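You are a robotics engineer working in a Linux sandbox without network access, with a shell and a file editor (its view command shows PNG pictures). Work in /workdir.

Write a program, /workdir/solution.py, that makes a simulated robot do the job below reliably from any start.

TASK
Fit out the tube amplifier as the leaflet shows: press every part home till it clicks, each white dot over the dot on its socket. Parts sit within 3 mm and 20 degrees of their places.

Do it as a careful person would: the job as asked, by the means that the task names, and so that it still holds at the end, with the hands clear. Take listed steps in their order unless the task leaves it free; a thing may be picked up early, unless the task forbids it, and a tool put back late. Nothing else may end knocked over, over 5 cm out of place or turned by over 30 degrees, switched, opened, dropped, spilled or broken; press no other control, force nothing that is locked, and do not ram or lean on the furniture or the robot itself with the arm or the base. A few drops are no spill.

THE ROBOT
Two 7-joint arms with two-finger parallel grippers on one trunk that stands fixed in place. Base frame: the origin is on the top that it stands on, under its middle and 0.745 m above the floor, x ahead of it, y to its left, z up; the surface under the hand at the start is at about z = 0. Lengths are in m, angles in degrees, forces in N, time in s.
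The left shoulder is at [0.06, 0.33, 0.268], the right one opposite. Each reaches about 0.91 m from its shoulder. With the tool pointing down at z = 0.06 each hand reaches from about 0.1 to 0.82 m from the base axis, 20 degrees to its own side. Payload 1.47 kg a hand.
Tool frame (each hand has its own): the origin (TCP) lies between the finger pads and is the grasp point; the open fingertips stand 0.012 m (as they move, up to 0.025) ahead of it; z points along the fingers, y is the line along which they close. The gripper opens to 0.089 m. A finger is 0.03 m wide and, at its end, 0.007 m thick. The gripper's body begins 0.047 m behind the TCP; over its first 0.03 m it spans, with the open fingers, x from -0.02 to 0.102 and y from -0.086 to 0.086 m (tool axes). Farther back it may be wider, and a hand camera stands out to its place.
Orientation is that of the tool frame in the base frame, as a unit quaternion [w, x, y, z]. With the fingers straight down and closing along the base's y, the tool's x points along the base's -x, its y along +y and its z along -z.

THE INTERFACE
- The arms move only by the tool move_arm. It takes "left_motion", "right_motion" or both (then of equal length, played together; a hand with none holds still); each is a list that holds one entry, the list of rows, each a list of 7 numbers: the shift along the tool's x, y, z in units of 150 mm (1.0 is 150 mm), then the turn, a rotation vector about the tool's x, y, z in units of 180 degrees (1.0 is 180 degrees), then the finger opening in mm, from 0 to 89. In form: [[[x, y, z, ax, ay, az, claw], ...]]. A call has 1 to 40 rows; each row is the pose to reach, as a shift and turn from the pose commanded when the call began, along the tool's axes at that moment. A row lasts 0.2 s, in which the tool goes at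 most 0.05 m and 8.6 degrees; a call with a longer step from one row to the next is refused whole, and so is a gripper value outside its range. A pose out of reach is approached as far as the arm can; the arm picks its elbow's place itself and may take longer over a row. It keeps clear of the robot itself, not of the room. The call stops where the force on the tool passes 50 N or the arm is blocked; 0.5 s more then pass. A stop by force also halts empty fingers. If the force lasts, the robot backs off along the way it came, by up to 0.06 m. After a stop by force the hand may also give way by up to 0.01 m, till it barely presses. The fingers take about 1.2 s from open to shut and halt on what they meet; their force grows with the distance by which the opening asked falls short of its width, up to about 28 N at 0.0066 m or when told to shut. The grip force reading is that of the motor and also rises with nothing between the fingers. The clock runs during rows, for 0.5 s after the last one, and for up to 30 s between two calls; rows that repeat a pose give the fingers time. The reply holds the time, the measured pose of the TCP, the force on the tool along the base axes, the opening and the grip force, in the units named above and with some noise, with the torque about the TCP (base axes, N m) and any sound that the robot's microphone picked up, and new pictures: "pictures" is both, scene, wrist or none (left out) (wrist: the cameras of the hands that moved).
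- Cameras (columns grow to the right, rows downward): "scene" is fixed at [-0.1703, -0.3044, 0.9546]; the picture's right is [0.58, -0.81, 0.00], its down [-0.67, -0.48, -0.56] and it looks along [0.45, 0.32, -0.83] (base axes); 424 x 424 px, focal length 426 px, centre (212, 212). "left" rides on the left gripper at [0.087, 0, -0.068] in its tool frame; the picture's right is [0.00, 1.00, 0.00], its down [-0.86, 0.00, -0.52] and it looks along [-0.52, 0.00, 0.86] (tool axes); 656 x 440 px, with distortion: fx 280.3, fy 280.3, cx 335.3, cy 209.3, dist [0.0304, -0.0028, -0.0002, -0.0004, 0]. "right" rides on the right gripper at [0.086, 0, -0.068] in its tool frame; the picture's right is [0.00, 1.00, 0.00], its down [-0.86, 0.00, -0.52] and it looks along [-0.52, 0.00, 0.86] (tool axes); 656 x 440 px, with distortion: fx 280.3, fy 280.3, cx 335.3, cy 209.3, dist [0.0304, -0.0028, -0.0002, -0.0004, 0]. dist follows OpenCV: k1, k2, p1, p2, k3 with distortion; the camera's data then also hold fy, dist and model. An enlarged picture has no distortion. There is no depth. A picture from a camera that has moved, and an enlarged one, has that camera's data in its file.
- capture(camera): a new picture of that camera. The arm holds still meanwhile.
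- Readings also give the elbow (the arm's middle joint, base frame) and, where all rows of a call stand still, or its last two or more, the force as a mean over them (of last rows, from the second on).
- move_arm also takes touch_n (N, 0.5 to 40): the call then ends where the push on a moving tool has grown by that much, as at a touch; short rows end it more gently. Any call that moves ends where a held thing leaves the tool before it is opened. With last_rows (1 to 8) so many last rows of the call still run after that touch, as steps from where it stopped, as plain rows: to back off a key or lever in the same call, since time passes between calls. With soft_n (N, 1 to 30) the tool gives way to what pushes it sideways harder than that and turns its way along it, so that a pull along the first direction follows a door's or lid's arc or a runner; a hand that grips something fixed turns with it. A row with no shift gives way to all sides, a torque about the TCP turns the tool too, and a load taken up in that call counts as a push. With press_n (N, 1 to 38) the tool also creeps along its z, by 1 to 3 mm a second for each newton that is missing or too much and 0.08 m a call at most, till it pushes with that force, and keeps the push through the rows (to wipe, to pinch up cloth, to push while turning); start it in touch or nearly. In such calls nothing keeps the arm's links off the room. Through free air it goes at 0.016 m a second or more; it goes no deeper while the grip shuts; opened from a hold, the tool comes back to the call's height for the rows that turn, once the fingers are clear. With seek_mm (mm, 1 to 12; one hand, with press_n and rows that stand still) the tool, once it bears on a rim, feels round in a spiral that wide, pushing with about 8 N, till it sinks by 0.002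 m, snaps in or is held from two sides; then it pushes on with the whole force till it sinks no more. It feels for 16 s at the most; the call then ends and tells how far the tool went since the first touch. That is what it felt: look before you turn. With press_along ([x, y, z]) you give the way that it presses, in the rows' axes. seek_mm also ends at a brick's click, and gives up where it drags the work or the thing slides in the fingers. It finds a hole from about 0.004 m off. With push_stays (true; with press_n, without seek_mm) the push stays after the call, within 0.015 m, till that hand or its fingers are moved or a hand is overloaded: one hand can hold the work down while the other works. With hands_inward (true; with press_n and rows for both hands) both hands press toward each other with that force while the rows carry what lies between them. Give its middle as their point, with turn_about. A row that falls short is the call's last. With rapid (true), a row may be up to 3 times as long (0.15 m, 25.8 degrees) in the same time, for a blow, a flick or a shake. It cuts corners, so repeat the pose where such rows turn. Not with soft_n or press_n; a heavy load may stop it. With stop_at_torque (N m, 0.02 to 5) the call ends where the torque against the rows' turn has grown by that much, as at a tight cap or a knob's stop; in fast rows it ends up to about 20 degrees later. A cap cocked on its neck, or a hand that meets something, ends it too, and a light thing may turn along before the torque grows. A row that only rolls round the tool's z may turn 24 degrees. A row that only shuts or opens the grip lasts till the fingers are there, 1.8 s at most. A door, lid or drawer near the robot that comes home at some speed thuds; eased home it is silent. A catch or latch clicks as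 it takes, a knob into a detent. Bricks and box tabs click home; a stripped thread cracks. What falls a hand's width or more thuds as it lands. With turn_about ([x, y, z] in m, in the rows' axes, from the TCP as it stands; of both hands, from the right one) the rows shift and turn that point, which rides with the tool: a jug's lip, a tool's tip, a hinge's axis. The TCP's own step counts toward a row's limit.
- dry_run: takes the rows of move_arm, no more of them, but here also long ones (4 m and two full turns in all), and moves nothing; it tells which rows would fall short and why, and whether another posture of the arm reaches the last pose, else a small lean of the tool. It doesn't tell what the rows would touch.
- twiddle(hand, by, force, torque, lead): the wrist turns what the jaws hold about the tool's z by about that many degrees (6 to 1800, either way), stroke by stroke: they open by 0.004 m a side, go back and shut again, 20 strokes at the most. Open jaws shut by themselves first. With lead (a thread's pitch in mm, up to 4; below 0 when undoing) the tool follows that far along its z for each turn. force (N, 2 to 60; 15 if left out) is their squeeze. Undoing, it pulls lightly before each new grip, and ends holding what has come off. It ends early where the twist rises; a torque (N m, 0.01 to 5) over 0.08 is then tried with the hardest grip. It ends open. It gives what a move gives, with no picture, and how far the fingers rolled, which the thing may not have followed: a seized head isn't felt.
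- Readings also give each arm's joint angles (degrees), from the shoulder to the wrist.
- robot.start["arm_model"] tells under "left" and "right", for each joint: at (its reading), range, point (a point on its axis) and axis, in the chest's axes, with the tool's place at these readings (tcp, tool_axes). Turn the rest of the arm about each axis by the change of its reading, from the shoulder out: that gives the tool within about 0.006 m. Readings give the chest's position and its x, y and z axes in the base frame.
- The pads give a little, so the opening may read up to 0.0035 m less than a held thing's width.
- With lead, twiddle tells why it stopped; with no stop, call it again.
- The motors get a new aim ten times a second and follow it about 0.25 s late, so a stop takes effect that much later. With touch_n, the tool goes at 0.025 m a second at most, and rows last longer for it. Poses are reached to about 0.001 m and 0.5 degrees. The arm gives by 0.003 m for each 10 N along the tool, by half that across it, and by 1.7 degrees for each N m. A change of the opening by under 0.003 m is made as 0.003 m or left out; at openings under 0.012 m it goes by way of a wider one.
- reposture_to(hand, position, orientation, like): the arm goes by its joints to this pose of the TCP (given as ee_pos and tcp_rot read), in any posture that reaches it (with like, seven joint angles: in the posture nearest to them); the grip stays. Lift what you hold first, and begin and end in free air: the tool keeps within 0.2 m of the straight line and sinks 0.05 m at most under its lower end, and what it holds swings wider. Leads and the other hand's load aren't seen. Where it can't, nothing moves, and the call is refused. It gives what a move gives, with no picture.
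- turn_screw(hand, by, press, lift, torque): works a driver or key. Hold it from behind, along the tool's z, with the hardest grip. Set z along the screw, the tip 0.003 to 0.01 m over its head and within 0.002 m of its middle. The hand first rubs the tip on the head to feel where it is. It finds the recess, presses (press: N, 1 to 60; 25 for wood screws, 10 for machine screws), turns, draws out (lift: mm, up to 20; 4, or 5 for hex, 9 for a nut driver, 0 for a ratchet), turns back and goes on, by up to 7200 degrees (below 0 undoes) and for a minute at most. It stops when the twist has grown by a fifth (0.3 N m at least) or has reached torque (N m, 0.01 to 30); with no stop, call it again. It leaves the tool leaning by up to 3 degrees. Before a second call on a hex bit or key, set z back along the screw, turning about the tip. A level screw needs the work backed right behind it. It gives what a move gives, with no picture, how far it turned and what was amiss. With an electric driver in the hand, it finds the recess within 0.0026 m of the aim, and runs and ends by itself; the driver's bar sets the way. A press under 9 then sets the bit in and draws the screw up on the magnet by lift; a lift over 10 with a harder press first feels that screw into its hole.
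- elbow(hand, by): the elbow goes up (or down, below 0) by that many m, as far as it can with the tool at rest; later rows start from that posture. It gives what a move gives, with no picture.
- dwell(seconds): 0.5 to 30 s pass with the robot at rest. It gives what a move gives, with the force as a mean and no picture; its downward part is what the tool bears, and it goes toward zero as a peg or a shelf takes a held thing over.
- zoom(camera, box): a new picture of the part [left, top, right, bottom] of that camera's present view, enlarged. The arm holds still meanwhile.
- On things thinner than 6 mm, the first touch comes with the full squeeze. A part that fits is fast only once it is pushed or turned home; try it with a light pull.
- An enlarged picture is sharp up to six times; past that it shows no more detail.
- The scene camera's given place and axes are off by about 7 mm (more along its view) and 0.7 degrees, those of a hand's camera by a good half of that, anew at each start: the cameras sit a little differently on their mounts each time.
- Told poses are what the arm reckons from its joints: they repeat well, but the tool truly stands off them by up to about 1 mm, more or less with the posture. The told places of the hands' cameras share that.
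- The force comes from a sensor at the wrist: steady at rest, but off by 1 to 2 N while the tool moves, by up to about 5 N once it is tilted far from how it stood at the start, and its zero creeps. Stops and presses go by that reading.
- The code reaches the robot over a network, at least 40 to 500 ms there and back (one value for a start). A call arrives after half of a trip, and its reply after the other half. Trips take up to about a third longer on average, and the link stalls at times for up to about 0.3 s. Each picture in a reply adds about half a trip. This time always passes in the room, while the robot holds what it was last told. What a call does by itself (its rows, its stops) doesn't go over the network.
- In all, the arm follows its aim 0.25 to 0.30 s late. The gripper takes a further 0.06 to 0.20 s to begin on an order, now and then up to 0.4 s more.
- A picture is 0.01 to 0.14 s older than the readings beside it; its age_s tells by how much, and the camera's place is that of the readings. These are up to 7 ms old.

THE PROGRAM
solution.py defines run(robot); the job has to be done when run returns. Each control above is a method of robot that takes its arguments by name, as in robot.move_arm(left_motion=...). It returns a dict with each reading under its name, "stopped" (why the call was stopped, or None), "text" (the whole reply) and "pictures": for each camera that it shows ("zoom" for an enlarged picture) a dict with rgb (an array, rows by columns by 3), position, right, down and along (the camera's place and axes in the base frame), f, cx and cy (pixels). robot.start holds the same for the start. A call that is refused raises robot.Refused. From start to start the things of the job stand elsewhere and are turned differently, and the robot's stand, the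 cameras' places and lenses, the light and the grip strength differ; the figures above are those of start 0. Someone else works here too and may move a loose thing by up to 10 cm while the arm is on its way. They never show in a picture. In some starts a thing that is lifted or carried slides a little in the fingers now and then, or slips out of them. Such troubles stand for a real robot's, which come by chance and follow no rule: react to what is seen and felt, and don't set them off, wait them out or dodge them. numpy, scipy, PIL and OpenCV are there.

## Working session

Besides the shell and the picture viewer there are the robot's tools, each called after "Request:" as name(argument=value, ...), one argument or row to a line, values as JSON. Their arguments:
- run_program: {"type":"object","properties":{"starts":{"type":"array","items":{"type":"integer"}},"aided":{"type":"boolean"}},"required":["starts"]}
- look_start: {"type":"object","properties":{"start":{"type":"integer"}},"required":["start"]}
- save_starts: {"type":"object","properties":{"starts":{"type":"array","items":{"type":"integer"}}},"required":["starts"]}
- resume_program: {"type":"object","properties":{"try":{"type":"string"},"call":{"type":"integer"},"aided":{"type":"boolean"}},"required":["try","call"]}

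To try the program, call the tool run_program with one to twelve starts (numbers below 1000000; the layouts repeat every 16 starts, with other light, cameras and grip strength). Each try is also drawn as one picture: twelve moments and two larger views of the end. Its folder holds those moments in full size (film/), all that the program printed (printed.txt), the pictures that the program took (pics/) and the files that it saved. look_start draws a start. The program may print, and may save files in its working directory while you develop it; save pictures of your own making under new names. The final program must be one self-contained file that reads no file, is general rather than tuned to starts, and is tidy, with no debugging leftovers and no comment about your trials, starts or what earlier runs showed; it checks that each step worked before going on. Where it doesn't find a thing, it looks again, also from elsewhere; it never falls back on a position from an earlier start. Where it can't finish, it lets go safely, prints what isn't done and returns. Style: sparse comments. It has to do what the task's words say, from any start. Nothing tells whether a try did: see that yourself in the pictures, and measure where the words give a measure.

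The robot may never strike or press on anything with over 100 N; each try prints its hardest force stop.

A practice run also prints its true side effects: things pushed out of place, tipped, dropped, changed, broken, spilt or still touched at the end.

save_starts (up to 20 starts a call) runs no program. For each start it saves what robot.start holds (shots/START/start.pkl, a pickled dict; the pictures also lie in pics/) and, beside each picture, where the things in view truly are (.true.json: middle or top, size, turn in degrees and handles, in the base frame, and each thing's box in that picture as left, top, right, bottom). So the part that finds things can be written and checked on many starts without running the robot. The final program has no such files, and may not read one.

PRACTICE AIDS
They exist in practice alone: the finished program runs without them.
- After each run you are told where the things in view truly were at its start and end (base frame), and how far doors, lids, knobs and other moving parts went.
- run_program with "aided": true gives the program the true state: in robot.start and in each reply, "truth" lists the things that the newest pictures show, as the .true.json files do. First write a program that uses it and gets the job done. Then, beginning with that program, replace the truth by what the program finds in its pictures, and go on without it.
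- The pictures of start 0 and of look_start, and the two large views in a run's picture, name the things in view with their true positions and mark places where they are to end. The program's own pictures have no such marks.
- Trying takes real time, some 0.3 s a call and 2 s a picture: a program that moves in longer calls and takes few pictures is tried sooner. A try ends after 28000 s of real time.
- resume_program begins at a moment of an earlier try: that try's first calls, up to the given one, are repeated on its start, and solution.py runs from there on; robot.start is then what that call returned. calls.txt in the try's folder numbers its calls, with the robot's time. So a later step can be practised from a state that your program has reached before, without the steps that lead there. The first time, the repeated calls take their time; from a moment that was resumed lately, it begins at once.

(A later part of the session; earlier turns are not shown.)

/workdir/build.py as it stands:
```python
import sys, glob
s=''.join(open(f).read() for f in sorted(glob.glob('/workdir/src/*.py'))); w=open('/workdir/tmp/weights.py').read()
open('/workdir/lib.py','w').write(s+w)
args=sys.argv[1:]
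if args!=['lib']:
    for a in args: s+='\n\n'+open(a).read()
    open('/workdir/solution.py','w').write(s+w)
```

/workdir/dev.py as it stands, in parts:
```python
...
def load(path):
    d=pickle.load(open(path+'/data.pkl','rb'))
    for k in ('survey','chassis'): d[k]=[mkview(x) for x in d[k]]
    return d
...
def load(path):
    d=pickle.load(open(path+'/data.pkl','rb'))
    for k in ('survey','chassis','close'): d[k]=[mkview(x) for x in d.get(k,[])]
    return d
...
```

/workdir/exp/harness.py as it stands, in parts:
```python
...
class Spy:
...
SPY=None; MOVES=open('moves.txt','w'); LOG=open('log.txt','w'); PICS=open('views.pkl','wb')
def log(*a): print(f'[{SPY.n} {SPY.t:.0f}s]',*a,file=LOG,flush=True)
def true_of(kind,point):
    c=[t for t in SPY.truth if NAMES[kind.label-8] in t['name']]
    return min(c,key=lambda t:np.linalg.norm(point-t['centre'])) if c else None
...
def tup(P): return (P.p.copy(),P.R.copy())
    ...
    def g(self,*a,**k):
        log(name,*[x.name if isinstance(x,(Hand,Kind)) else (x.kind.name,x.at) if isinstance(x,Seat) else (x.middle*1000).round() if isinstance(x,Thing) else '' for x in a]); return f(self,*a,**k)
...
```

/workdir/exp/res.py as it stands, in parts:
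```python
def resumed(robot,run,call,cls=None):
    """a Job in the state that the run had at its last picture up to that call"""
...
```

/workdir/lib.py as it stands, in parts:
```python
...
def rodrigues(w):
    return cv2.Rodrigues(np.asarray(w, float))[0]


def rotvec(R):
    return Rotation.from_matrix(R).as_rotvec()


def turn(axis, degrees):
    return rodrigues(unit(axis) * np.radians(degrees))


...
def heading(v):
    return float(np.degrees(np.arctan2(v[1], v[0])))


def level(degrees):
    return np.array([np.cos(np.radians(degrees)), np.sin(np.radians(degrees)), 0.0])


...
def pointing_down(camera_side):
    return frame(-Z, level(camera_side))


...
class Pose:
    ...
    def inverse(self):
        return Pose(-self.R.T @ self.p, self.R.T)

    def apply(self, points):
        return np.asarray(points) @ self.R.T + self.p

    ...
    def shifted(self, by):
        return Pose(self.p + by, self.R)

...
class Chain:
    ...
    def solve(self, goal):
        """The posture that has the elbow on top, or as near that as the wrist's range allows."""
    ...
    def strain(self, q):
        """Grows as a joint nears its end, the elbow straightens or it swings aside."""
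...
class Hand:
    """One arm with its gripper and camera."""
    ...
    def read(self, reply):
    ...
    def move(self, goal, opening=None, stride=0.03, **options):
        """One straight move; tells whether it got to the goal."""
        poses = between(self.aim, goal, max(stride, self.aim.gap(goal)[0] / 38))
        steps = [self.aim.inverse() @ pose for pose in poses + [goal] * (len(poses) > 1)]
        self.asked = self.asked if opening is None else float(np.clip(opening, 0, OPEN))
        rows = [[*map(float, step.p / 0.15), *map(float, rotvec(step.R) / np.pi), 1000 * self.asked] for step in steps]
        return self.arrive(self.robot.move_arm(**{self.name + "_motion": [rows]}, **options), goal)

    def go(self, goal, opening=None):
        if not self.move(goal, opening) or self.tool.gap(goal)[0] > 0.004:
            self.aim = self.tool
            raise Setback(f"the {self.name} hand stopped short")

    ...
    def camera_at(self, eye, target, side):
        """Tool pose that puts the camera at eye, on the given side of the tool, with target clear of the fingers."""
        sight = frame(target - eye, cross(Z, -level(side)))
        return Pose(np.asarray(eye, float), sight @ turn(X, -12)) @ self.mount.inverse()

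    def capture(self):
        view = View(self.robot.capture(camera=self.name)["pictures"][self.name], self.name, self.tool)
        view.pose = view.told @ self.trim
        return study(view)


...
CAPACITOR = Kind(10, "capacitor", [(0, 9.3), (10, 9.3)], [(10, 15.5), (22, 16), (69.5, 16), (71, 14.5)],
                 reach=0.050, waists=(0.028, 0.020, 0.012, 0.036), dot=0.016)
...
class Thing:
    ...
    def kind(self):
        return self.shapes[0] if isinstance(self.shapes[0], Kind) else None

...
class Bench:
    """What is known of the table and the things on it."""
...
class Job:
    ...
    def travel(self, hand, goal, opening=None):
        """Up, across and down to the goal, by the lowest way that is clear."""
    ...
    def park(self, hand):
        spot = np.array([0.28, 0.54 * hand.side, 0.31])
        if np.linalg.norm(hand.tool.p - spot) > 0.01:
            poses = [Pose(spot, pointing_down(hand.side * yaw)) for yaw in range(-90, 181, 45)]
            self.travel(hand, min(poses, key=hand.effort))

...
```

```bash
cd /workdir; cat runs/$(ls runs | tail -1)/log.txt | cut -c1-400; tail -2 tmp/net5.log
```

```text
[3 549s] cmd 56.0 z 56.1 [0.1 0.5] [ 0.  -0.2 -0. ] F [ 0.1 -0.2  0. ] T [4. 2. 1.] [0.  1.5 9.5] 1
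[4 550s] cmd 54.5 z 54.7 [0.  0.1] [ 0.  -0.2 -0. ] F [0.  0.  0.2] T [-2.  0.  0.] [0.  0.5 8.5] 1
[6 551s] cmd 53.0 z 54.5 [ 0. -0.] [0. 0. 0.] F [-0.8 -1.2  2.8] T [-5.  4.  0.] [0.  0.5 8.5] 1
[7 552s] cmd 51.5 z 54.5 [ 0. -0.] [0. 0. 0.] F [-1.3 -2.   5.8] T [-12.   8.   0.] [0.  0.5 8.5] 1
[9 553s] cmd 50.0 z 54.5 [0.  0.1] [-0.1 -0.1  0. ] F [-1.9 -2.6  7.1] T [-16.   7.   0.] [0.  0.5 8.5] 1
[10 554s] cmd 48.5 z 54.5 [0.2 0.4] [0. 0. 0.] F [-2.2 -3.3 10.1] T [-20.  13.   0.] [0.  1.5 8.5] 1
[12 555s] cmd 47.0 z 52.3 [-0.1  1.4] [0. 0. 0.] F [-1.2 -1.   8. ] T [-12.  12.   1.] [-1.   1.5  6.5] 3
[13 555s] cmd 45.5 z 52.0 [-0.1  1.3] [ 0.1 -0.1 -0. ] F [-1.9 -1.6  9.7] T [-15.  19.  -1.] [-1.   0.5  5.5] 3
[15 556s] cmd 44.0 z 51.5 [-0.2  1.7] [ 0.2 -0.1 -0. ] F [-2.4 -1.9 11.7] T [-22.  20.   0.] [0.  1.5 5.5] 3
[16 557s] cmd 42.5 z 51.4 [0.1 2.3] [ 0.2 -0.1  0.2] F [-2.7 -2.  12.9] T [-19.  20.   1.] [0.  1.5 5.5] 4
[18 558s] cmd 41.0 z 51.0 [0.2 3.1] [ 0.2 -0.1  0.2] F [-3.2 -1.7 14.4] T [-14.  22.   1.] [0.  2.5 4.5] 5
[19 559s] cmd 39.5 z 50.8 [0.1 3.6] [ 0.5 -0.1  0.2] F [-3.3 -1.6 15.4] T [-16.  22.   2.] [0.  2.5 4.5] 5
[21 560s] cmd 50.8 z 50.6 [-0.2  3.9] [ 0.6 -0.2  0.2] F [-3.  -1.3 16.1] T [-14.  19.   0.] [0.  2.5 4.5] 5
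[22 561s] cmd 49.3 z 50.1 [0.1 4.5] [ 0.7 -0.1  0.3] F [-3.8 -0.9 18.3] T [-12.  26.   0.] [0.  3.5 4.5] 6
[24 562s] cmd 47.8 z 49.8 [-0.1  5.3] [ 0.7 -0.2  0.3] F [-4.2 -0.4 19.4] T [-13.  24.   1.] [0.  3.5 3.5] 7
[25 563s] cmd 46.3 z 49.7 [-0.1  5.6] [ 0.9 -0.2  0.2] F [-4.4 -0.3 20.9] T [-10.  28.   2.] [0.  4.5 3.5] 8
[27 564s] cmd 44.8 z 49.2 [0.  6.3] [ 0.9 -0.   0.2] F [-4.6 -0.8 22. ] T [-11.  32.   0.] [0.  4.5 3.5] 8
[28 564s] cmd 43.3 z 49.2 [-0.1  6.3] [ 1.1 -0.2  0.2] F [-4.1 -0.5 23.2] T [-10.  33.   1.] [0.  4.5 3.5] 8
[30 565s] cmd 41.8 z 48.9 [0.  6.7] [ 1.1 -0.2  0.3] F [-4.6 -1.  25.4] T [-10.  33.   3.] [0.  4.5 3.5] 9
[31 566s] cmd 40.3 z 48.5 [0.  7.4] [ 1.2 -0.2  0.3] F [-4.8 -1.3 26.3] T [-10.  36.   3.] [0.  4.5 3.5] 9
[33 567s] cmd 38.8 z 48.3 [0.1 7.4] [ 1.3 -0.3  0.5] F [-4.9 -0.6 27.5] T [-8. 42.  4.] [0.  5.5 3.5] 10
[34 568s] cmd 37.3 z 47.9 [0.2 7.9] [ 1.4 -0.2  0.5] F [-5.5 -1.2 28.9] T [-7. 43.  5.] [0.  5.5 2.5] 10
[37 568s]     end true-est [0.  5.5 2.5] tilt 10 0 yaw 175.0 177
[37 568s] False [-5.3 -1.2 27.6]
23500 [0.5714 0.1191 0.074  0.0731] 1726
24000 [0.5567 0.1178 0.0749 0.0713] 1759
```

```bash
cd /workdir && cat > exp/c1.py <<'E'
def raw(hand,shift,twist=np.zeros(3),**o):
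    R=hand.aim.R; hand.aim=Pose(hand.aim.p+shift,rodrigues(twist)@R)
    hand.read(SPY.move_arm(**{hand.name+'_motion':[[[*map(float,R.T@shift/.15),*map(float,R.T@twist/np.pi),1000*hand.asked]]]},**o))
def run(robot):
    try:
        J=resumed(robot,'020_start48',397); L,R=J.hands; hand=R; kind=CAPACITOR; seat=[s for s in J.bench.seats if s.at==(-.11,-.044)][0]
        home=J.bench.home(seat); goal=home@hand.held.pose.inverse()
        goal=Pose(goal.p,hand.tool.R)
        lift=Z*(kind.rim-kind.home+.0035); hand.go(goal.shifted(lift)); bias=hand.aim.p-hand.tool.p; g=goal.shifted(bias); F0,T0=hand.force,hand.torque
        foot=lambda:(hand.tool.p[2]-goal.p[2]+kind.home)*1000
        def show(): t=true_of(kind,hand.tool.p); log(f'cmd {(hand.aim.p[2]-g.p[2]+kind.home)*1000:.1f} z {foot():.1f}',(hand.aim.p-g.p)[:2]*1000,(hand.tool.p-goal.p)[:2]*1000,np.degrees(rotvec(hand.tool.R@goal.R.T)),'F',hand.force-F0,'T',(hand.torque-T0)*100,(t['centre']-home.apply(Z*kind.length/2))*1000,t['tilt'])
        for v in ([0,0,0],[0,0,0]):
            v=np.array(v)/1000; hand.move(g.shifted(v+lift)); hand.snapped=False; lead=np.zeros(3)
            for k in range(22):
                e=(goal.p+v-hand.tool.p)*[1,1,0]; lead+=.3*e
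                raw(hand,.8*e+lead-Z*.002,.7*rotvec(goal.R@hand.tool.R.T))
                if k%2: hand.capture()
                show()
                if hand.snapped or hand.force[2]-F0[2]>36: break
            back=g.shifted(v+Z*(hand.tool.p[2]-goal.p[2])); raw(hand,back.p-hand.aim.p,rotvec(back.R@hand.aim.R.T)); hand.capture(); show(); lead=np.zeros(3); log('pull')
            for k in range(16):
                e=(goal.p+v-hand.tool.p)*[1,1,0]; lead+=.3*e
                raw(hand,.8*e+lead+Z*.003,.7*rotvec(goal.R@hand.tool.R.T)); show()
                if foot()>58: break
            hand.move(g.shifted(v+lift)); hand.capture(); show()
    except Exception: log(traceback.format_exc())
E
python3 build.py exp/harness.py exp/res.py exp/c1.py
```

```text
(no output)
```

Request:
resume_program(
  try="020_start48",
  call=397,
  aided=true,
)

```text
start 48: the program ran to its end; ended at 599 s after 77 calls; force stops 0; side effects: ta can1 is still touched; picture: runs/024_start48/film.png
truly, at the start (base frame, m): tube amplifier chassis middle [0.297, 0.16, 0.059], turned 177.0 degrees; black power tube middle [0.42, 0.554, 0.06], turned -82.0 degrees; black power tube middle [0.37, 0.578, 0.024], turned 15.0 degrees; black power tube middle [0.42, 0.422, 0.06], turned -60.0 degrees; black power tube middle [0.262, 0.341, 0.026], turned -132.0 degrees; brown rectifier tube middle [0.266, 0.47, 0.029], turned 137.0 degrees; blue capacitor middle [0.275, 0.557, 0.026], turned 54.0 degrees; blue capacitor middle [0.36, 0.291, 0.016], turned -73.0 degrees; small radio tube middle [0.347, -0.285, 0.02], turned -171.0 degrees; tube shield middle [0.331, -0.049, 0.024], turned -7.0 degrees; small radio tube middle [0.367, -0.119, 0.021], turned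 121.0 degrees; tube shield middle [0.464, -0.132, 0.024], turned 8.0 degrees; small radio tube middle [0.285, -0.13, 0.021], turned 150.0 degrees; tube shield middle [0.572, -0.269, 0.014], turned 2.0 degrees; amplifier knob middle [0.22, -0.156, 0.019], turned -129.0 degrees; amplifier knob middle [0.271, -0.028, 0.019], turned -24.0 degrees
truly, at the end (base frame, m): tube amplifier chassis middle [0.297, 0.16, 0.059], turned 177.0 degrees; black power tube middle [0.404, 0.145, 0.094], turned 174.0 degrees; black power tube middle [0.189, 0.158, 0.095], turned -130.0 degrees; black power tube middle [0.241, 0.155, 0.094], turned 173.0 degrees; black power tube middle [0.353, 0.148, 0.094], turned 177.0 degrees; brown rectifier tube middle [0.297, 0.152, 0.099], turned -178.0 degrees; blue capacitor middle [0.41, 0.199, 0.106], turned 175.0 degrees; blue capacitor middle [0.36, 0.291, 0.016], turned -73.0 degrees; small radio tube middle [0.347, -0.285, 0.02], turned -171.0 degrees; tube shield middle [0.331, -0.049, 0.024], turned -7.0 degrees; small radio tube middle [0.367, -0.119, 0.021], turned 121.0 degrees; tube shield middle [0.464, -0.132, 0.024], turned 8.0 degrees; small radio tube middle [0.285, -0.13, 0.021], turned 150.0 degrees; tube shield middle [0.572, -0.269, 0.014], turned 2.0 degrees; amplifier knob middle [0.22, -0.156, 0.019], turned -129.0 degrees; amplifier knob middle [0.271, -0.028, 0.019], turned -24.0 degrees
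```

```bash
cd /workdir; cat runs/$(ls runs | tail -1)/log.txt | cut -c1-400; tail -2 tmp/net5.log
```

```text
[3 549s] cmd 55.5 z 56.1 [-0.2 -0.5] [0.1 0.5] [ 0.  -0.2 -0. ] F [ 0.1 -0.2  0. ] T [4. 2. 1.] [0.  1.5 9.5] 1
[5 550s] cmd 53.5 z 55.0 [-0.4 -1.2] [-0.4 -0.5] [ 0.2  0.1 -0. ] F [-1.6  0.7  2.8] T [ 4. 15.  0.] [-1.  -0.5  8.5] 1
[6 551s] cmd 51.5 z 54.4 [-0.  -0.8] [-0.1 -0.2] [ 0.2  0.2 -0. ] F [-2.4  0.1  4.9] T [ 1. 18.  0.] [-1.  -0.5  8.5] 1
[8 552s] cmd 49.5 z 53.8 [ 0.  -0.7] [-0.1 -0.2] [ 0.1  0.1 -0. ] F [-2.8 -0.6  7.1] T [-6. 25.  0.] [-1.   0.5  7.5] 1
[9 553s] cmd 47.5 z 52.8 [ 0.2 -0.5] [-0.3  0.2] [-0.2 -0.   0.2] F [-3.5 -1.4  9.5] T [-10.  27.   0.] [-1.   0.5  6.5] 1
[11 554s] cmd 45.5 z 51.9 [ 0.5 -0.7] [-0.1  0.3] [-0.2  0.1  0. ] F [-4.1 -1.8 10.8] T [-18.  24.   0.] [-1.   0.5  5.5] 1
[12 555s] cmd 43.5 z 51.6 [ 0.7 -1. ] [0.2 0.8] [-0.   0.2  0.2] F [-4.8 -1.5 12.8] T [-16.  32.  -1.] [0.  0.5 5.5] 2
[14 556s] cmd 41.5 z 51.3 [ 0.6 -1.9] [0.1 1. ] [-0.  -0.  -0.2] F [-4.9 -1.4 14.9] T [-16.  30.   0.] [0.  0.5 4.5] 2
[15 556s] cmd 39.5 z 50.9 [ 0.5 -3.3] [-0.3  0.4] [ 0.6 -0.2 -0.2] F [-4.4  0.4 15.4] T [-5. 31. -2.] [0.  0.5 4.5] 2
[17 557s] cmd 37.5 z 50.8 [ 0.8 -4.3] [0.4 0.8] [ 0.3  0.2 -0. ] F [-4.7  0.8 17.3] T [-2. 39. -1.] [0.  0.5 4.5] 2
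[18 558s] cmd 35.5 z 50.6 [ 0.5 -5.9] [-0.2  0.3] [ 0.7 -0.3  0.2] F [-4.2  2.2 18.9] T [10. 29. -1.] [0.  0.5 4.5] 2
[20 559s] cmd 33.5 z 50.4 [ 0.6 -7.2] [-0.1  0.4] [ 0.3 -0.3 -0. ] F [-4.2  3.3 20. ] T [18. 26.  2.] [0.  0.5 4.5] 2
[21 560s] cmd 31.5 z 49.5 [ 0.7 -8.6] [ 1.  -0.6] [0.3 0.2 0.2] F [-5.2  2.6 22.4] T [10. 32.  1.] [ 0.  -0.5  3.5] 1
[22 561s]     heard: snap
[23 561s] cmd 29.5 z 45.3 [-0.3 -9. ] [ 0.3 -1.9] [-0.1 -0.1 -0.2] F [-3.1  2.8 20. ] T [13. 16.  2.] [ 0.  -0.5  0.5] 1
[25 562s] cmd 45.3 z 45.3 [0. 0.] [ 0.6 -1.4] [-0.5  0.1 -0.2] F [-2.5 -2.8  3.7] T [-17.   8.   3.] [ 0.  -0.5  0.5] 1
[25 562s] pull
[26 563s] cmd 48.3 z 45.4 [-0.7  1.6] [ 0.5 -1.2] [-0.4 -0.3 -0.2] F [-0.5 -3.5 -0.2] T [-21.   7.  -5.] [ 0.  -0.5  0.5] 1
[27 564s] cmd 51.3 z 45.4 [-1.5  3.4] [ 0.7 -1.1] [-0.2 -0.  -0.3] F [ 0.6 -3.9 -3.6] T [-28. -12.   9.] [ 0.  -0.5  0.5] 1
[28 564s] cmd 54.3 z 45.5 [-2.7  5.4] [ 0.1 -0.4] [-0.5 -0.   0. ] F [ 2.5 -4.8 -7.4] T [-25. -18.   1.] [ 0.  -0.5  0.5] 1
[29 565s] cmd 57.3 z 45.5 [-3.4  7. ] [-0.1 -0.1] [-0.5 -0.2  0. ] F [  3.9  -3.3 -11.7] T [-21. -28.   0.] [0.  0.5 0.5] 1
[30 566s] cmd 60.3 z 46.1 [-3.9  8.5] [-0.7  0.9] [-0.2 -0.4  0. ] F [  4.3  -3.3 -14.7] T [-20. -29.   1.] [-1.   0.5  0.5] 3
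[31 568s]     heard: pop
[31 568s] cmd 63.3 z 61.9 [-3.8  8.8] [-2.8  7.5] [1.6 0.2 0.5] F [0.1 0.2 0.4] T [-1.  2.  0.] [-3.   7.5 16.5] 4
[33 569s] cmd 57.5 z 57.3 [0. 0.] [0.2 0.4] [-0.1  0.1 -0.2] F [-0.1 -0.1 -0.2] T [ 3. -1.  1.] [ 0.  -0.5 11.5] 6
[35 571s] cmd 55.5 z 55.4 [-0.6 -0.3] [-1.1  0.4] [-0.  -0.  -0.2] F [ 0.1  0.  -0.1] T [1. 1. 0.] [-1.  -0.5  9.5] 6
[37 572s] cmd 53.5 z 54.6 [ 0.4 -0.8] [0.5 0.1] [ 0.1  0.1 -0. ] F [-0.7  0.5  2.2] T [1. 8. 0.] [ 0.  -1.5  9.5] 6
[38 573s] cmd 51.5 z 54.5 [-0. -1.] [ 0.4 -0. ] [ 0.1 -0.1 -0.2] F [-0.9  0.7  5.1] T [-2.  1.  0.] [ 0.  -1.5  9.5] 6
[40 574s] cmd 49.5 z 54.5 [-0.5 -1.2] [0.3 0.1] [ 0.  -0.2 -0.2] F [-1.5 -0.3  7.9] T [-8.  3. -1.] [ 0.  -1.5  9.5] 6
[41 575s] cmd 47.5 z 54.4 [-1.  -1.5] [0.1 0.6] [ 0.2 -0.3  0.2] F [-1.   0.1  9.8] T [-9.  1.  0.] [ 0.  -0.5  9.5] 6
[43 576s] cmd 45.5 z 54.3 [-1.4 -2.3] [0.  0.6] [ 0.3 -0.4  0.2] F [-0.8  0.2 12. ] T [-10.   2.  -2.] [ 0.  -0.5  9.5] 6
[44 577s] cmd 43.5 z 54.2 [-1.8 -3.3] [0.  0.5] [ 0.2 -0.3  0.2] F [-1.   2.  13.8] T [-5. -6.  0.] [ 0.  -0.5  8.5] 7
[46 578s] cmd 41.5 z 54.3 [-2.1 -4.4] [0.5 0.1] [ 0.5 -0.1 -0.2] F [ 0.2  2.5 14.8] T [ 2. -6.  2.] [ 0.  -0.5  9.5] 6
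[47 579s] cmd 39.5 z 54.3 [-3.  -5.1] [0.4 0.3] [ 0.3 -0.1 -0.2] F [ 1.   3.2 16.3] T [  2. -14.   3.] [ 0.  -0.5  9.5] 6
[49 580s] cmd 37.5 z 54.2 [-4.  -6.1] [0.1 0.4] [ 0.3 -0.4  0.3] F [ 2.   5.7 18.5] T [ 16. -15.  -1.] [ 0.  -0.5  8.5] 7
[50 580s] cmd 35.5 z 54.2 [-4.7 -7.3] [-0.2  0.3] [ 0.3 -0.5 -0. ] F [ 1.9  5.8 19.6] T [ 19. -26.   6.] [ 0.  -0.5  8.5] 6
[52 581s] cmd 33.5 z 54.2 [-5.2 -8.5] [ 0. -0.] [ 0.5 -0.1  0.2] F [ 2.7  6.4 21.6] T [ 23. -27.   5.] [ 0.  -1.5  9.5] 6
[53 582s] cmd 31.5 z 54.1 [-5.8 -9.5] [ 0.2 -0. ] [0.2 0.  0.2] F [ 3.1  7.6 23.3] T [ 26. -31.   4.] [ 0.  -1.5  9.5] 6
[55 583s] cmd 29.5 z 54.1 [ -6.7 -10.4] [ 0.  -0.3] [ 0.3 -0.1 -0. ] F [ 3.2  7.5 25.9] T [ 23. -27.   8.] [ 0.  -1.5  9.5] 6
[56 584s] cmd 27.5 z 53.9 [ -7.4 -11. ] [-0.4 -0.5] [ 0.3 -0.1 -0. ] F [ 4.5  7.2 28. ] T [ 22. -29.   6.] [ 0.  -1.5  9.5] 6
[58 585s] cmd 25.5 z 52.1 [ -7.7 -11.3] [-0.2 -1.1] [-0.2 -0.1  0. ] F [ 4.5  7.1 28.4] T [ 20. -32.   9.] [ 0.  -1.5  9.5] 5
[59 586s] cmd 23.5 z 50.4 [ -8.1 -10.7] [-0.3 -0.9] [-0.2 -0.2  0. ] F [ 5.2  6.9 28.6] T [ 22. -39.   8.] [ 0.  -1.5  9.5] 6
[61 587s] cmd 21.5 z 48.0 [ -8.4 -10. ] [-0.5  0.3] [-0.2 -0.2  0. ] F [ 5.3  8.2 28.2] T [ 20. -44.   8.] [ 0.  -0.5  8.5] 8
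[62 588s] cmd 19.5 z 45.9 [ -8.3 -10.4] [-0.5  0.7] [ 0.2 -0.2 -0. ] F [ 6.   9.3 27.6] T [ 28. -44.  19.] [0.  0.5 8.5] 9
[64 589s] cmd 17.5 z 44.2 [ -8.1 -11.3] [-0.1  0.3] [ 0.3  0.2 -0. ] F [ 4.6  9.2 28.1] T [ 26. -48.  10.] [0.  0.5 8.5] 9
[65 590s] cmd 15.5 z 42.6 [ -8.3 -11.9] [-0.1 -0.5] [ 0.3  0.  -0. ] F [ 7.3 10.7 27.3] T [ 33. -45.  10.] [0.  0.5 8.5] 9
[67 590s] cmd 13.5 z 41.0 [ -8.4 -11.8] [-0.1 -0.2] [-0.2 -0.2 -0.2] F [ 5.6  9.7 28. ] T [ 24. -46.  10.] [0.  1.5 8.5] 10
[69 592s] cmd 41.0 z 41.8 [0. 0.] [-0.2  0.8] [ 0.  -0.2 -0.2] F [0.1 0.2 0.1] T [-2.  1.  0.] [-1.   2.5  9.5] 10
[69 592s] pull
[70 594s] cmd 44.0 z 44.2 [ 0.2 -0.8] [ 0.  -0.9] [-0.2 -0.2 -0.2] F [0.1 0.  0.2] T [0. 2. 0.] [ 0.   0.5 11.5] 10
[71 595s] cmd 47.0 z 47.3 [ 0.2 -0. ] [0.9 0.1] [ 0.  -0.2  0.3] F [0.  0.1 0. ] T [0. 1. 0.] [ 1.   1.5 14.5] 10
[72 596s] cmd 50.0 z 50.0 [-0.8 -0.1] [-0.7 -0.4] [ 0.2  0.3 -0.3] F [0.  0.1 0. ] T [0. 0. 0.] [-1.   1.5 17.5] 10
[73 596s] cmd 53.0 z 52.6 [-0.3  0.5] [-0.2  0.5] [-0.1 -0.2  0.3] F [0.  0.  0.1] T [2. 1. 0.] [ 0.   2.5 20.5] 10
[74 597s] cmd 56.0 z 56.5 [-0.2  0.1] [-0.2  0.5] [ 0.  -0.2  0.3] F [0.  0.2 0. ] T [-1.  1. -1.] [ 0.   1.5 23.5] 10
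[75 598s] cmd 59.0 z 59.4 [-0.  -0.4] [ 0.3 -0. ] [-0.1  0.6 -0.2] F [0.2 0.1 0.1] T [1. 3. 0.] [ 0.   1.5 27.5] 10
[77 599s] cmd 57.5 z 57.3 [0. 0.] [0.5 0.1] [ 0.  -0.2 -0.3] F [0.1 0.1 0. ] T [-1.  2.  0.] [ 0.   1.5 24.5] 10
26500 [0.5522 0.1134 0.0719 0.0685] 1943
27000 [0.5362 0.1188 0.0759 0.0734] 1981
```

```bash
cd /workdir
cat > exp/d1.py <<'E'
def dry(hand,poses):
    steps=[hand.aim.inverse()@p for p in poses]
    rows=[[*map(float,s.p/.15),*map(float,rotvec(s.R)/np.pi),40.] for s in steps]
    return SPY.dry_run(**{hand.name+'_motion':[rows]})
def run(robot):
    global SPY
    SPY=Spy(robot); J=SPY.job=Job(SPY); L,R=J.hands
    try:
        log(robot.start['arm_model']); J.park(L); log(np.degrees(L.q))
        for yaw in (135,90,180):
            p=Pose(np.array([.30,.09,.2]),pointing_down(yaw)); J.travel(R,p); t=time.time()
            r=dry(R,[p.shifted(level(135)*.01*k) for k in range(1,31)]); log(r['text'],list(r),time.time()-t)
    except Exception: log(traceback.format_exc())
E
python3 build.py exp/harness.py exp/res.py exp/d1.py; python3 - <<'E'
import pickle
T=pickle.load(open('/workdir/tmp/truth.pkl','rb'))
for k in range(16): print(k,[(t['centre'][:2],t['yaw']) for t in T[k] if t['name'].endswith('chassis')])
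E
```

```text
0 [([0.297, 0.159], 177.0)]
1 [([0.282, 0.137], -91.0)]
2 [([0.315, -0.05], -90.0)]
3 [([0.309, 0.107], 8.0)]
4 [([0.21, 0.125], -174.0)]
5 [([0.295, 0.149], -92.0)]
6 [([0.283, 0.053], -92.0)]
7 [([0.238, 0.006], -89.0)]
8 [([0.206, -0.033], 180.0)]
9 [([0.315, 0.15], -90.0)]
10 [([0.251, -0.005], -92.0)]
11 [([0.236, 0.108], 2.0)]
12 [([0.265, 0.1], -90.0)]
13 [([0.332, 0.12], 175.0)]
14 [([0.321, 0.044], 2.0)]
15 [([0.254, -0.048], -156.0)]
```

Request:
run_program(
  starts=[0],
  aided=true,
)

```text
start 0: the program ran to its end; ended at 12 s after 7 calls; force stops 0; side effects: none; picture: runs/025_start0/film.png
truly, at the start (base frame, m): tube amplifier chassis middle [0.297, 0.159, 0.059], turned 177.0 degrees; black power tube middle [0.42, 0.554, 0.06], turned -82.0 degrees; black power tube middle [0.37, 0.578, 0.024], turned 15.0 degrees; black power tube middle [0.42, 0.422, 0.06], turned -60.0 degrees; black power tube middle [0.263, 0.341, 0.026], turned -132.0 degrees; brown rectifier tube middle [0.266, 0.47, 0.029], turned 137.0 degrees; blue capacitor middle [0.276, 0.557, 0.026], turned 54.0 degrees; blue capacitor middle [0.36, 0.291, 0.016], turned -73.0 degrees; small radio tube middle [0.347, -0.285, 0.02], turned -171.0 degrees; tube shield middle [0.331, -0.05, 0.024], turned -7.0 degrees; small radio tube middle [0.367, -0.119, 0.021], turned 121.0 degrees; tube shield middle [0.464, -0.132, 0.024], turned 8.0 degrees; small radio tube middle [0.285, -0.13, 0.021], turned 150.0 degrees; tube shield middle [0.572, -0.269, 0.014], turned 2.0 degrees; amplifier knob middle [0.22, -0.156, 0.019], turned -129.0 degrees; amplifier knob middle [0.271, -0.028, 0.019], turned -24.0 degrees
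truly, at the end (base frame, m): tube amplifier chassis middle [0.297, 0.159, 0.059], turned 177.0 degrees; black power tube middle [0.42, 0.554, 0.06], turned -82.0 degrees; black power tube middle [0.37, 0.578, 0.024], turned 15.0 degrees; black power tube middle [0.42, 0.422, 0.06], turned -60.0 degrees; black power tube middle [0.263, 0.341, 0.026], turned -132.0 degrees; brown rectifier tube middle [0.266, 0.47, 0.029], turned 137.0 degrees; blue capacitor middle [0.276, 0.557, 0.026], turned 54.0 degrees; blue capacitor middle [0.36, 0.291, 0.016], turned -73.0 degrees; small radio tube middle [0.347, -0.285, 0.02], turned -171.0 degrees; tube shield middle [0.331, -0.05, 0.024], turned -7.0 degrees; small radio tube middle [0.367, -0.119, 0.021], turned 121.0 degrees; tube shield middle [0.464, -0.132, 0.024], turned 8.0 degrees; small radio tube middle [0.285, -0.13, 0.021], turned 150.0 degrees; tube shield middle [0.572, -0.269, 0.014], turned 2.0 degrees; amplifier knob middle [0.22, -0.156, 0.019], turned -129.0 degrees; amplifier knob middle [0.271, -0.028, 0.019], turned -24.0 degrees
```

```bash
cd /workdir; cat runs/$(ls runs | tail -1)/log.txt | cut -c1-2400
```

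```text
[0 0s] {'left': {'at': [61.19, -29.7, -23.4, 120.95, -11.33, 86.78, -138.75], 'range': [[-175.0, 175.0], [-116.0, 118.0], [-175.0, 175.0], [-3.0, 181.0], [-175.0, 175.0], [-95.0, 178.0], [-175.0, 175.0]], 'point': [[0.06, 0.33, 0.0], [0.06, 0.33, 0.0], [-0.01, 0.4572, 0.2545], [0.0285, 0.4306, 0.2784], [0.2989, 0.2138, 0.3348], [0.2989, 0.2138, 0.3348], [0.356, 0.1637, 0.2378]], 'axis': [[0.0, 0.0, -1.0], [0.8762, 0.482, 0.0], [0.2388, -0.4341, -0.8686], [0.6378, 0.7446, -0.1968], [-0.7508, 0.6581, 0.0568], [0.6592, 0.752, -0.0007], [0.0009, 0.0001, 1.0]], 'slides': [False, False, False, False, False, False, False], 'tcp': [0.3559, 0.1637, 0.088], 'tool_axes': [[-1.0, -0.0003, 0.0009], [-0.0003, 1.0, -0.0001], [-0.0009, -0.0001, -1.0]]}, 'right': {'at': [61.3, -32.55, -24.45, 126.58, -12.98, 83.76, -138.19], 'range': [[-175.0, 175.0], [-116.0, 118.0], [-175.0, 175.0], [-3.0, 181.0], [-175.0, 175.0], [-95.0, 178.0], [-175.0, 175.0]], 'point': [[0.06, -0.33, 0.0], [0.06, -0.33, 0.0], [-0.0157, -0.4683, 0.247], [0.0227, -0.4434, 0.2727], [0.2944, -0.2241, 0.3105], [0.2944, -0.2241, 0.3105], [0.3511, -0.1735, 0.2135]], 'axis': [[0.0, 0.0, 1.0], [-0.8771, 0.4803, 0.0], [-0.2584, -0.4719, 0.8429], [-0.6309, 0.7432, 0.2227], [0.7415, 0.6621, -0.109], [-0.6661, 0.7459, -0.0006], [0.0002, -0.0006, -1.0]], 'slides': [False, False, False, False, False, False, False], 'tcp': [0.3511, -0.1736, 0.0637], 'tool_axes': [[-1.0, 0.0008, -0.0002], [0.0008, 1.0, -0.0006], [0.0002, -0.0006, -1.0]]}}
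[1 3s] [ -44.5  -34.6    0.5  134.4    0.4   80.2 -134.2]
[3 6s] right hand would fall short: row 10, 11, 12, 13, 14, 15, 16, 17, 18, 19, 20, 21, 22, 23, 24, 25, 26, 27, 28, 29, 30 (row 10: the arm would meet the other arm; short by 0.01 m and 0.0 degrees; no clear posture reaches the last pose from here) ['stopped', 'text', 'right hand would fall short', 'truth', 'pictures'] 1.1914641857147217
[5 8s] right hand would fall short: row 16, 17, 18, 19, 20, 21, 22, 23, 24, 25, 26, 27, 28, 29, 30 (row 16: the arm would meet the other arm; short by 0.012 m and 0.0 degrees; no clear posture reaches the last pose from here) ['stopped', 'text', 'right hand would fall short', 'truth', 'pictures'] 0.8878481388092041
[7 11s] right hand would fall short: row 14, 15, 16, 17, 18, 19, 20, 21, 22, 23, 24, 25, 26, 27, 28, 29, 30 (row 14: the arm would meet the other arm; short by 0.006 m and 0.0 degrees; no clear posture reaches the last pose from here) ['stopped', 'text', 'right hand would fall short', 'truth', 'pictures'] 1.158177375793457
```

```bash
cd /workdir && python3 build.py lib && cat > tmp/reach.py <<'E'
import sys; sys.path.insert(0,'/workdir')
from lib import *
import pickle
np.set_printoptions(precision=3,suppress=True,linewidth=170)
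class F: start=pickle.load(open('/workdir/shots/0/start.pkl','rb'))
L,R=Hand(F,'left'),Hand(F,'right')
T=pickle.load(open('/workdir/tmp/truth.pkl','rb')); B=Bench([L,R])
for k in range(16):
    t=[t for t in T[k] if t['name'].endswith('chassis')][0]; C=Pose(np.array([*t['centre'][:2],0]),turn(Z,t['yaw']))
    out=[]
    for s in B.seats:
        p=C.apply([*s.at,0])
        for h in (L,R):
            d=np.linalg.norm((p-h.chain.shoulder)[:2])
            if d<.215: out.append(f'{s.kind.name[:3]}{h.name[0]} {d:.3f}@{heading(p-h.chain.shoulder):.0f}')
    print(k,out)
for z in (.07,.1,.13,.2,.25):
    print(z,[(r,round(L.chain.strain(q),2),int(np.degrees(q[3]))) for r in (.12,.14,.16,.18,.2,.22) for q in [L.chain.solve(Pose(L.chain.shoulder*[1,1,0]+level(-50)*r+Z*z,pointing_down(-50)))] if q is not None])
E
python3 tmp/reach.py; ls start0/pics
```

```text
0 ['capl 0.177@-43', 'knol 0.205@-25', 'pill 0.154@-31']
1 ['capl 0.198@-25', 'knol 0.196@-44']
2 []
3 []
4 ['capl 0.176@-78', 'smal 0.194@-62', 'shil 0.194@-62', 'knol 0.188@-41', 'knol 0.156@-56', 'pill 0.136@-77']
5 ['capl 0.207@-20', 'knol 0.198@-38']
6 []
7 []
8 []
9 ['knol 0.213@-36']
10 []
11 []
12 ['capl 0.201@-37', 'knol 0.214@-55']
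13 ['pill 0.205@-34']
14 []
15 []
0.07 [(0.12, inf, 195), (0.14, inf, 192), (0.16, inf, 188), (0.18, inf, 185), (0.2, inf, 181), (0.22, 0.42, 177)]
0.1 [(0.12, inf, 190), (0.14, inf, 187), (0.16, inf, 184), (0.18, inf, 181), (0.2, 0.57, 178), (0.22, 0.17, 175)]
0.13 [(0.12, inf, 184), (0.14, inf, 182), (0.16, inf, 180), (0.18, 0.46, 177), (0.2, 0.16, 174), (0.22, 0.01, 171)]
0.2 [(0.12, 0.0, 171), (0.14, 0.0, 170), (0.16, 0.0, 168), (0.18, 0.0, 167), (0.2, 0.0, 164), (0.22, 0.0, 162)]
0.25 [(0.12, 0.0, 161), (0.14, 0.0, 160), (0.16, 0.0, 159), (0.18, 0.0, 158), (0.2, 0.0, 156), (0.22, 0.0, 154)]
000_left.json
000_left.png
000_right.json
000_right.png
000_scene.json
000_scene.png
```

View /workdir/runs/025_start0/film.png

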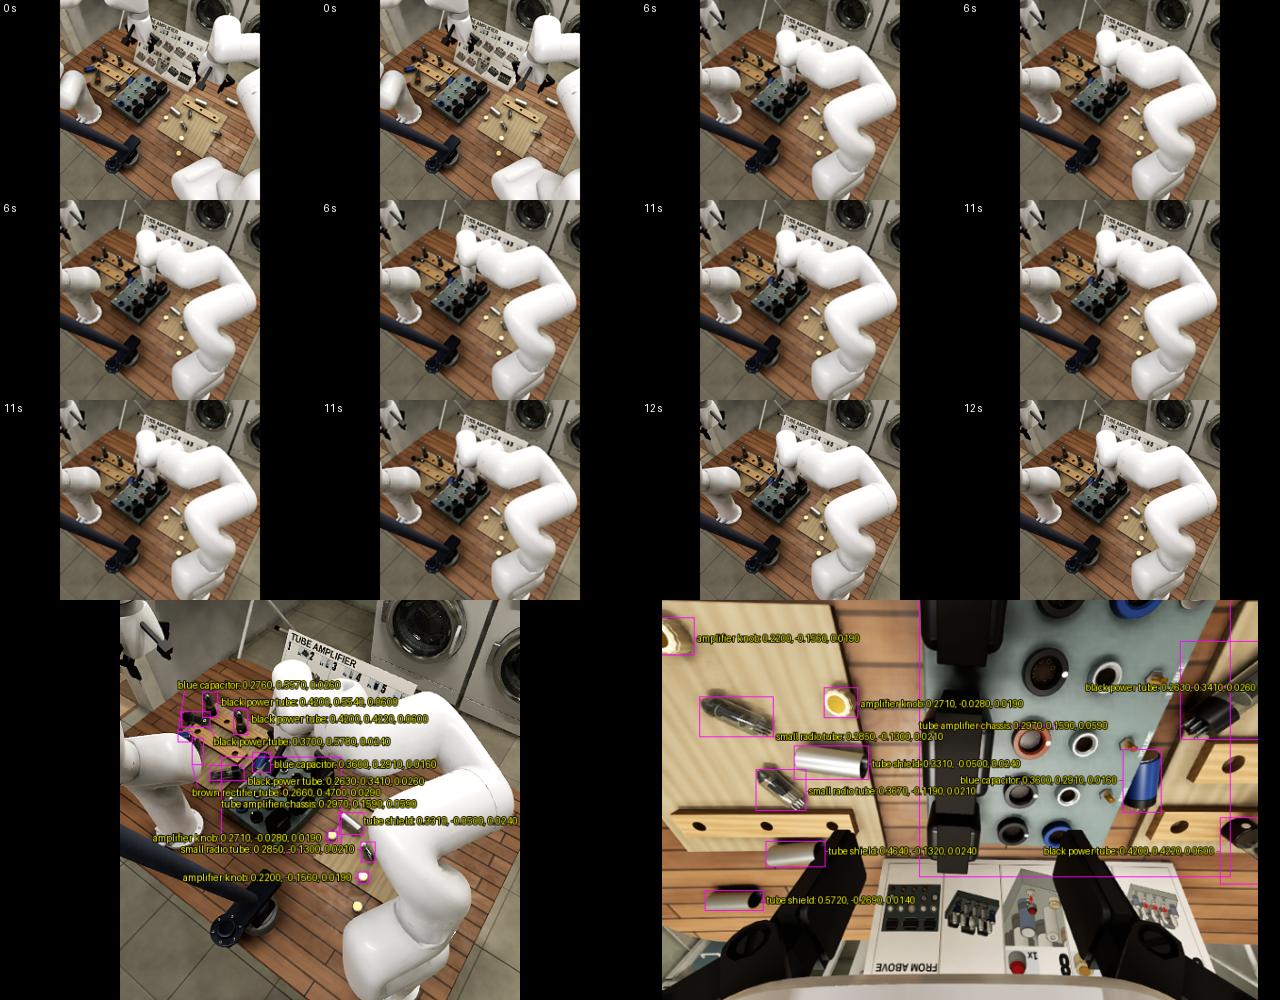

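```bash
cd /workdir && cat > exp/d1.py <<'E'
def dry(hand,poses):
    steps=[hand.aim.inverse()@p for p in poses]
    rows=[[*map(float,s.p/.15),*map(float,rotvec(s.R)/np.pi),40.] for s in steps]
    return SPY.dry_run(**{hand.name+'_motion':[rows]})['text']
DATA=[]
def ray(hand,c,way,z,yaw,far=.30,step=.006):
    poses=[Pose(c+level(way)*(far-step*k)+Z*z,pointing_down(yaw)) for k in range(38)]; t=dry(hand,poses)
    m=re.search(r'\(row (\d+): ([^;]*)',t)
    if not m: return 'free'
    k=int(m.group(1))-1; DATA.append((hand.name,tup(poses[k]),m.group(2),[h.q.copy() for h in SPY.job.hands])); return f"{1000*(far-step*k):.0f}{'' if 'other arm' in t else '['+m.group(2)[-22:]+']'}"
def run(robot):
    global SPY
    SPY=Spy(robot); J=SPY.job=Job(SPY); L,R=J.hands
    try:
        c=L.chain.shoulder*[1,1,0]
        for hd in (15,50,90,125):
            J.travel(L,Pose(c+level(hd)*.33+Z*.36,pointing_down(hd))); log('LEFT',hd,np.degrees(L.q))
            for dy in (0,100,-60):
                J.travel(R,Pose(np.array([.30,.05,.22]),pointing_down(-15+dy)))
                for z in (.07,.13,.21): log(dy,z,[(way,ray(R,c,way,z,-15+dy)) for way in (-25,-50,-77)])
        for yaw in (180,135,90,45):
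            J.travel(R,Pose(np.array([.30,.05,.22]),pointing_down(yaw)))
            for z in (.07,.2): log('mast',yaw,z,[(y,ray(R,Y*y,0,z,yaw,.22)) for y in (-.06,0,.06)])
        J.travel(R,Pose(np.array([.25,.0,.3]),pointing_down(0))); J.travel(R,R.camera_at(np.array([.30,-.1,.25]),np.array([0,0,.12]),0)) if 0 else 0
    except Exception: log(traceback.format_exc())
    pickle.dump(DATA,open('dry.pkl','wb'))
E
python3 build.py exp/harness.py exp/res.py exp/d1.py; python3 - <<'E'
import cv2
a=cv2.imread('/workdir/start0/pics/000_scene.png'); cv2.imwrite('/workdir/tmp/m.png',cv2.resize(a,None,fx=1200/a.shape[1],fy=1200/a.shape[1],interpolation=cv2.INTER_CUBIC)); print(a.shape)
E
```

```text
(424, 424, 3)
```

Request:
run_program(
  starts=[0],
  aided=true,
)

```text
start 0: the program ran to its end; ended at 110 s after 153 calls; force stops 0; side effects: none; picture: runs/026_start0/film.png
truly, at the start (base frame, m): tube amplifier chassis middle [0.297, 0.159, 0.059], turned 177.0 degrees; black power tube middle [0.42, 0.554, 0.06], turned -82.0 degrees; black power tube middle [0.37, 0.578, 0.024], turned 15.0 degrees; black power tube middle [0.42, 0.422, 0.06], turned -60.0 degrees; black power tube middle [0.263, 0.341, 0.026], turned -132.0 degrees; brown rectifier tube middle [0.266, 0.47, 0.029], turned 137.0 degrees; blue capacitor middle [0.276, 0.557, 0.026], turned 54.0 degrees; blue capacitor middle [0.36, 0.291, 0.016], turned -73.0 degrees; small radio tube middle [0.347, -0.285, 0.02], turned -171.0 degrees; tube shield middle [0.331, -0.05, 0.024], turned -7.0 degrees; small radio tube middle [0.367, -0.119, 0.021], turned 121.0 degrees; tube shield middle [0.464, -0.132, 0.024], turned 8.0 degrees; small radio tube middle [0.285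, -0.13, 0.021], turned 150.0 degrees; tube shield middle [0.572, -0.269, 0.014], turned 2.0 degrees; amplifier knob middle [0.22, -0.156, 0.019], turned -129.0 degrees; amplifier knob middle [0.271, -0.028, 0.019], turned -24.0 degrees
truly, at the end (base frame, m): tube amplifier chassis middle [0.297, 0.159, 0.059], turned 177.0 degrees; black power tube middle [0.42, 0.554, 0.06], turned -82.0 degrees; black power tube middle [0.37, 0.578, 0.024], turned 15.0 degrees; black power tube middle [0.42, 0.422, 0.06], turned -60.0 degrees; black power tube middle [0.263, 0.341, 0.026], turned -132.0 degrees; brown rectifier tube middle [0.266, 0.47, 0.029], turned 137.0 degrees; blue capacitor middle [0.276, 0.557, 0.026], turned 54.0 degrees; blue capacitor middle [0.36, 0.291, 0.016], turned -73.0 degrees; small radio tube middle [0.347, -0.285, 0.02], turned -171.0 degrees; tube shield middle [0.331, -0.05, 0.024], turned -7.0 degrees; small radio tube middle [0.367, -0.119, 0.021], turned 121.0 degrees; tube shield middle [0.464, -0.132, 0.024], turned 8.0 degrees; small radio tube middle [0.285, -0.13, 0.021], turned 150.0 degrees; tube shield middle [0.572, -0.269, 0.014], turned 2.0 degrees; amplifier knob middle [0.22, -0.156, 0.019], turned -129.0 degrees; amplifier knob middle [0.271, -0.028, 0.019], turned -24.0 degrees
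```

```bash
cd /workdir; cat runs/$(ls runs | tail -1)/log.txt | cut -c1-400
```

```text
[1 4s] LEFT 15 [-15.1 -28.4   0.1 122.    0.1  86.3  -0.1]
[5 9s] 0 0.07 [(-25, "126[ meet the robot's body]"), (-50, '156'), (-77, '174')]
[8 9s] 0 0.13 [(-25, '138'), (-50, '174'), (-77, '180')]
[11 9s] 0 0.21 [(-25, '132'), (-50, '168'), (-77, '198')]
[15 15s] 100 0.07 [(-25, "138[ meet the robot's body]"), (-50, '162'), (-77, '174')]
[18 15s] 100 0.13 [(-25, '132'), (-50, '168'), (-77, '204')]
[21 15s] 100 0.21 [(-25, '168'), (-50, '186'), (-77, '234')]
[25 22s] -60 0.07 [(-25, '120'), (-50, '156'), (-77, '174')]
[28 22s] -60 0.13 [(-25, '126'), (-50, '162'), (-77, '186')]
[31 22s] -60 0.21 [(-25, '168'), (-50, '162'), (-77, '192')]
[32 27s] LEFT 50 [-50.7 -28.2   0.4 121.8   0.3  86.4  -0.3]
[36 30s] 0 0.07 [(-25, '168'), (-50, '174'), (-77, '180')]
[39 30s] 0 0.13 [(-25, '180'), (-50, '174'), (-77, '180')]
[42 30s] 0 0.21 [(-25, '180'), (-50, '192'), (-77, '204')]
[46 36s] 100 0.07 [(-25, '174'), (-50, '174'), (-77, '180')]
[49 36s] 100 0.13 [(-25, '180'), (-50, '174'), (-77, '186')]
[52 36s] 100 0.21 [(-25, '210'), (-50, '186'), (-77, '234')]
[56 43s] -60 0.07 [(-25, '168'), (-50, '174'), (-77, '180')]
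[59 43s] -60 0.13 [(-25, '174'), (-50, '186'), (-77, '180')]
[62 43s] -60 0.21 [(-25, '198'), (-50, '192'), (-77, '198')]
[63 48s] LEFT 90 [-87.  -28.3  -2.2 122.   -1.1  86.4   1.3]
[67 50s] 0 0.07 [(-25, '174'), (-50, '180'), (-77, '156')]
[70 50s] 0 0.13 [(-25, '180'), (-50, '186'), (-77, '162')]
[73 50s] 0 0.21 [(-25, '198'), (-50, '192'), (-77, '198')]
[77 56s] 100 0.07 [(-25, '174'), (-50, '180'), (-77, "162[ meet the robot's body]")]
[80 56s] 100 0.13 [(-25, '180'), (-50, '180'), (-77, '162')]
[83 56s] 100 0.21 [(-25, '192'), (-50, '204'), (-77, '198')]
[87 64s] -60 0.07 [(-25, '174'), (-50, '180'), (-77, '156')]
[90 64s] -60 0.13 [(-25, '180'), (-50, '180'), (-77, '162')]
[93 64s] -60 0.21 [(-25, '186'), (-50, '198'), (-77, '198')]
[94 69s] LEFT 125 [-120.9  -28.2   -3.   121.7   -1.4   86.7    1.5]
[98 71s] 0 0.07 [(-25, '180'), (-50, '150'), (-77, '138')]
[101 71s] 0 0.13 [(-25, '180'), (-50, '162'), (-77, '162')]
[104 71s] 0 0.21 [(-25, '198'), (-50, '198'), (-77, '168')]
[108 77s] 100 0.07 [(-25, '174'), (-50, '150'), (-77, "162[ meet the robot's body]")]
[111 77s] 100 0.13 [(-25, '180'), (-50, '162'), (-77, '162')]
[114 77s] 100 0.21 [(-25, '198'), (-50, '198'), (-77, '168')]
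[118 84s] -60 0.07 [(-25, '174'), (-50, '144'), (-77, '138')]
[121 84s] -60 0.13 [(-25, '180'), (-50, '162'), (-77, '162')]
[124 84s] -60 0.21 [(-25, '198'), (-50, '198'), (-77, '168')]
[128 93s] mast 180 0.07 [(-0.06, "40[ meet the robot's body]"), (0, "106[ meet the robot's body]"), (0.06, "40[ meet the robot's body]")]
[131 93s] mast 180 0.2 [(-0.06, "4[ meet the robot's body]"), (0, "76[ meet the robot's body]"), (0.06, "4[ meet the robot's body]")]
[135 97s] mast 135 0.07 [(-0.06, "82[ meet the robot's body]"), (0, "64[ meet the robot's body]"), (0.06, "70[ meet the robot's body]")]
[138 97s] mast 135 0.2 [(-0.06, "52[ meet the robot's body]"), (0, "22[ meet the robot's body]"), (0.06, "34[ meet the robot's body]")]
[142 101s] mast 90 0.07 [(-0.06, "4[ meet the robot's body]"), (0, "88[ meet the robot's body]"), (0.06, "16[ meet the robot's body]")]
[145 101s] mast 90 0.2 [(-0.06, 'free'), (0, "58[ meet the robot's body]"), (0.06, 'free')]
[149 105s] mast 45 0.07 [(-0.06, "70[ meet the robot's body]"), (0, "64[ meet the robot's body]"), (0.06, "28[ meet the robot's body]")]
[152 105s] mast 45 0.2 [(-0.06, "34[ meet the robot's body]"), (0, "10[ meet the robot's body]"), (0.06, 'free')]
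```

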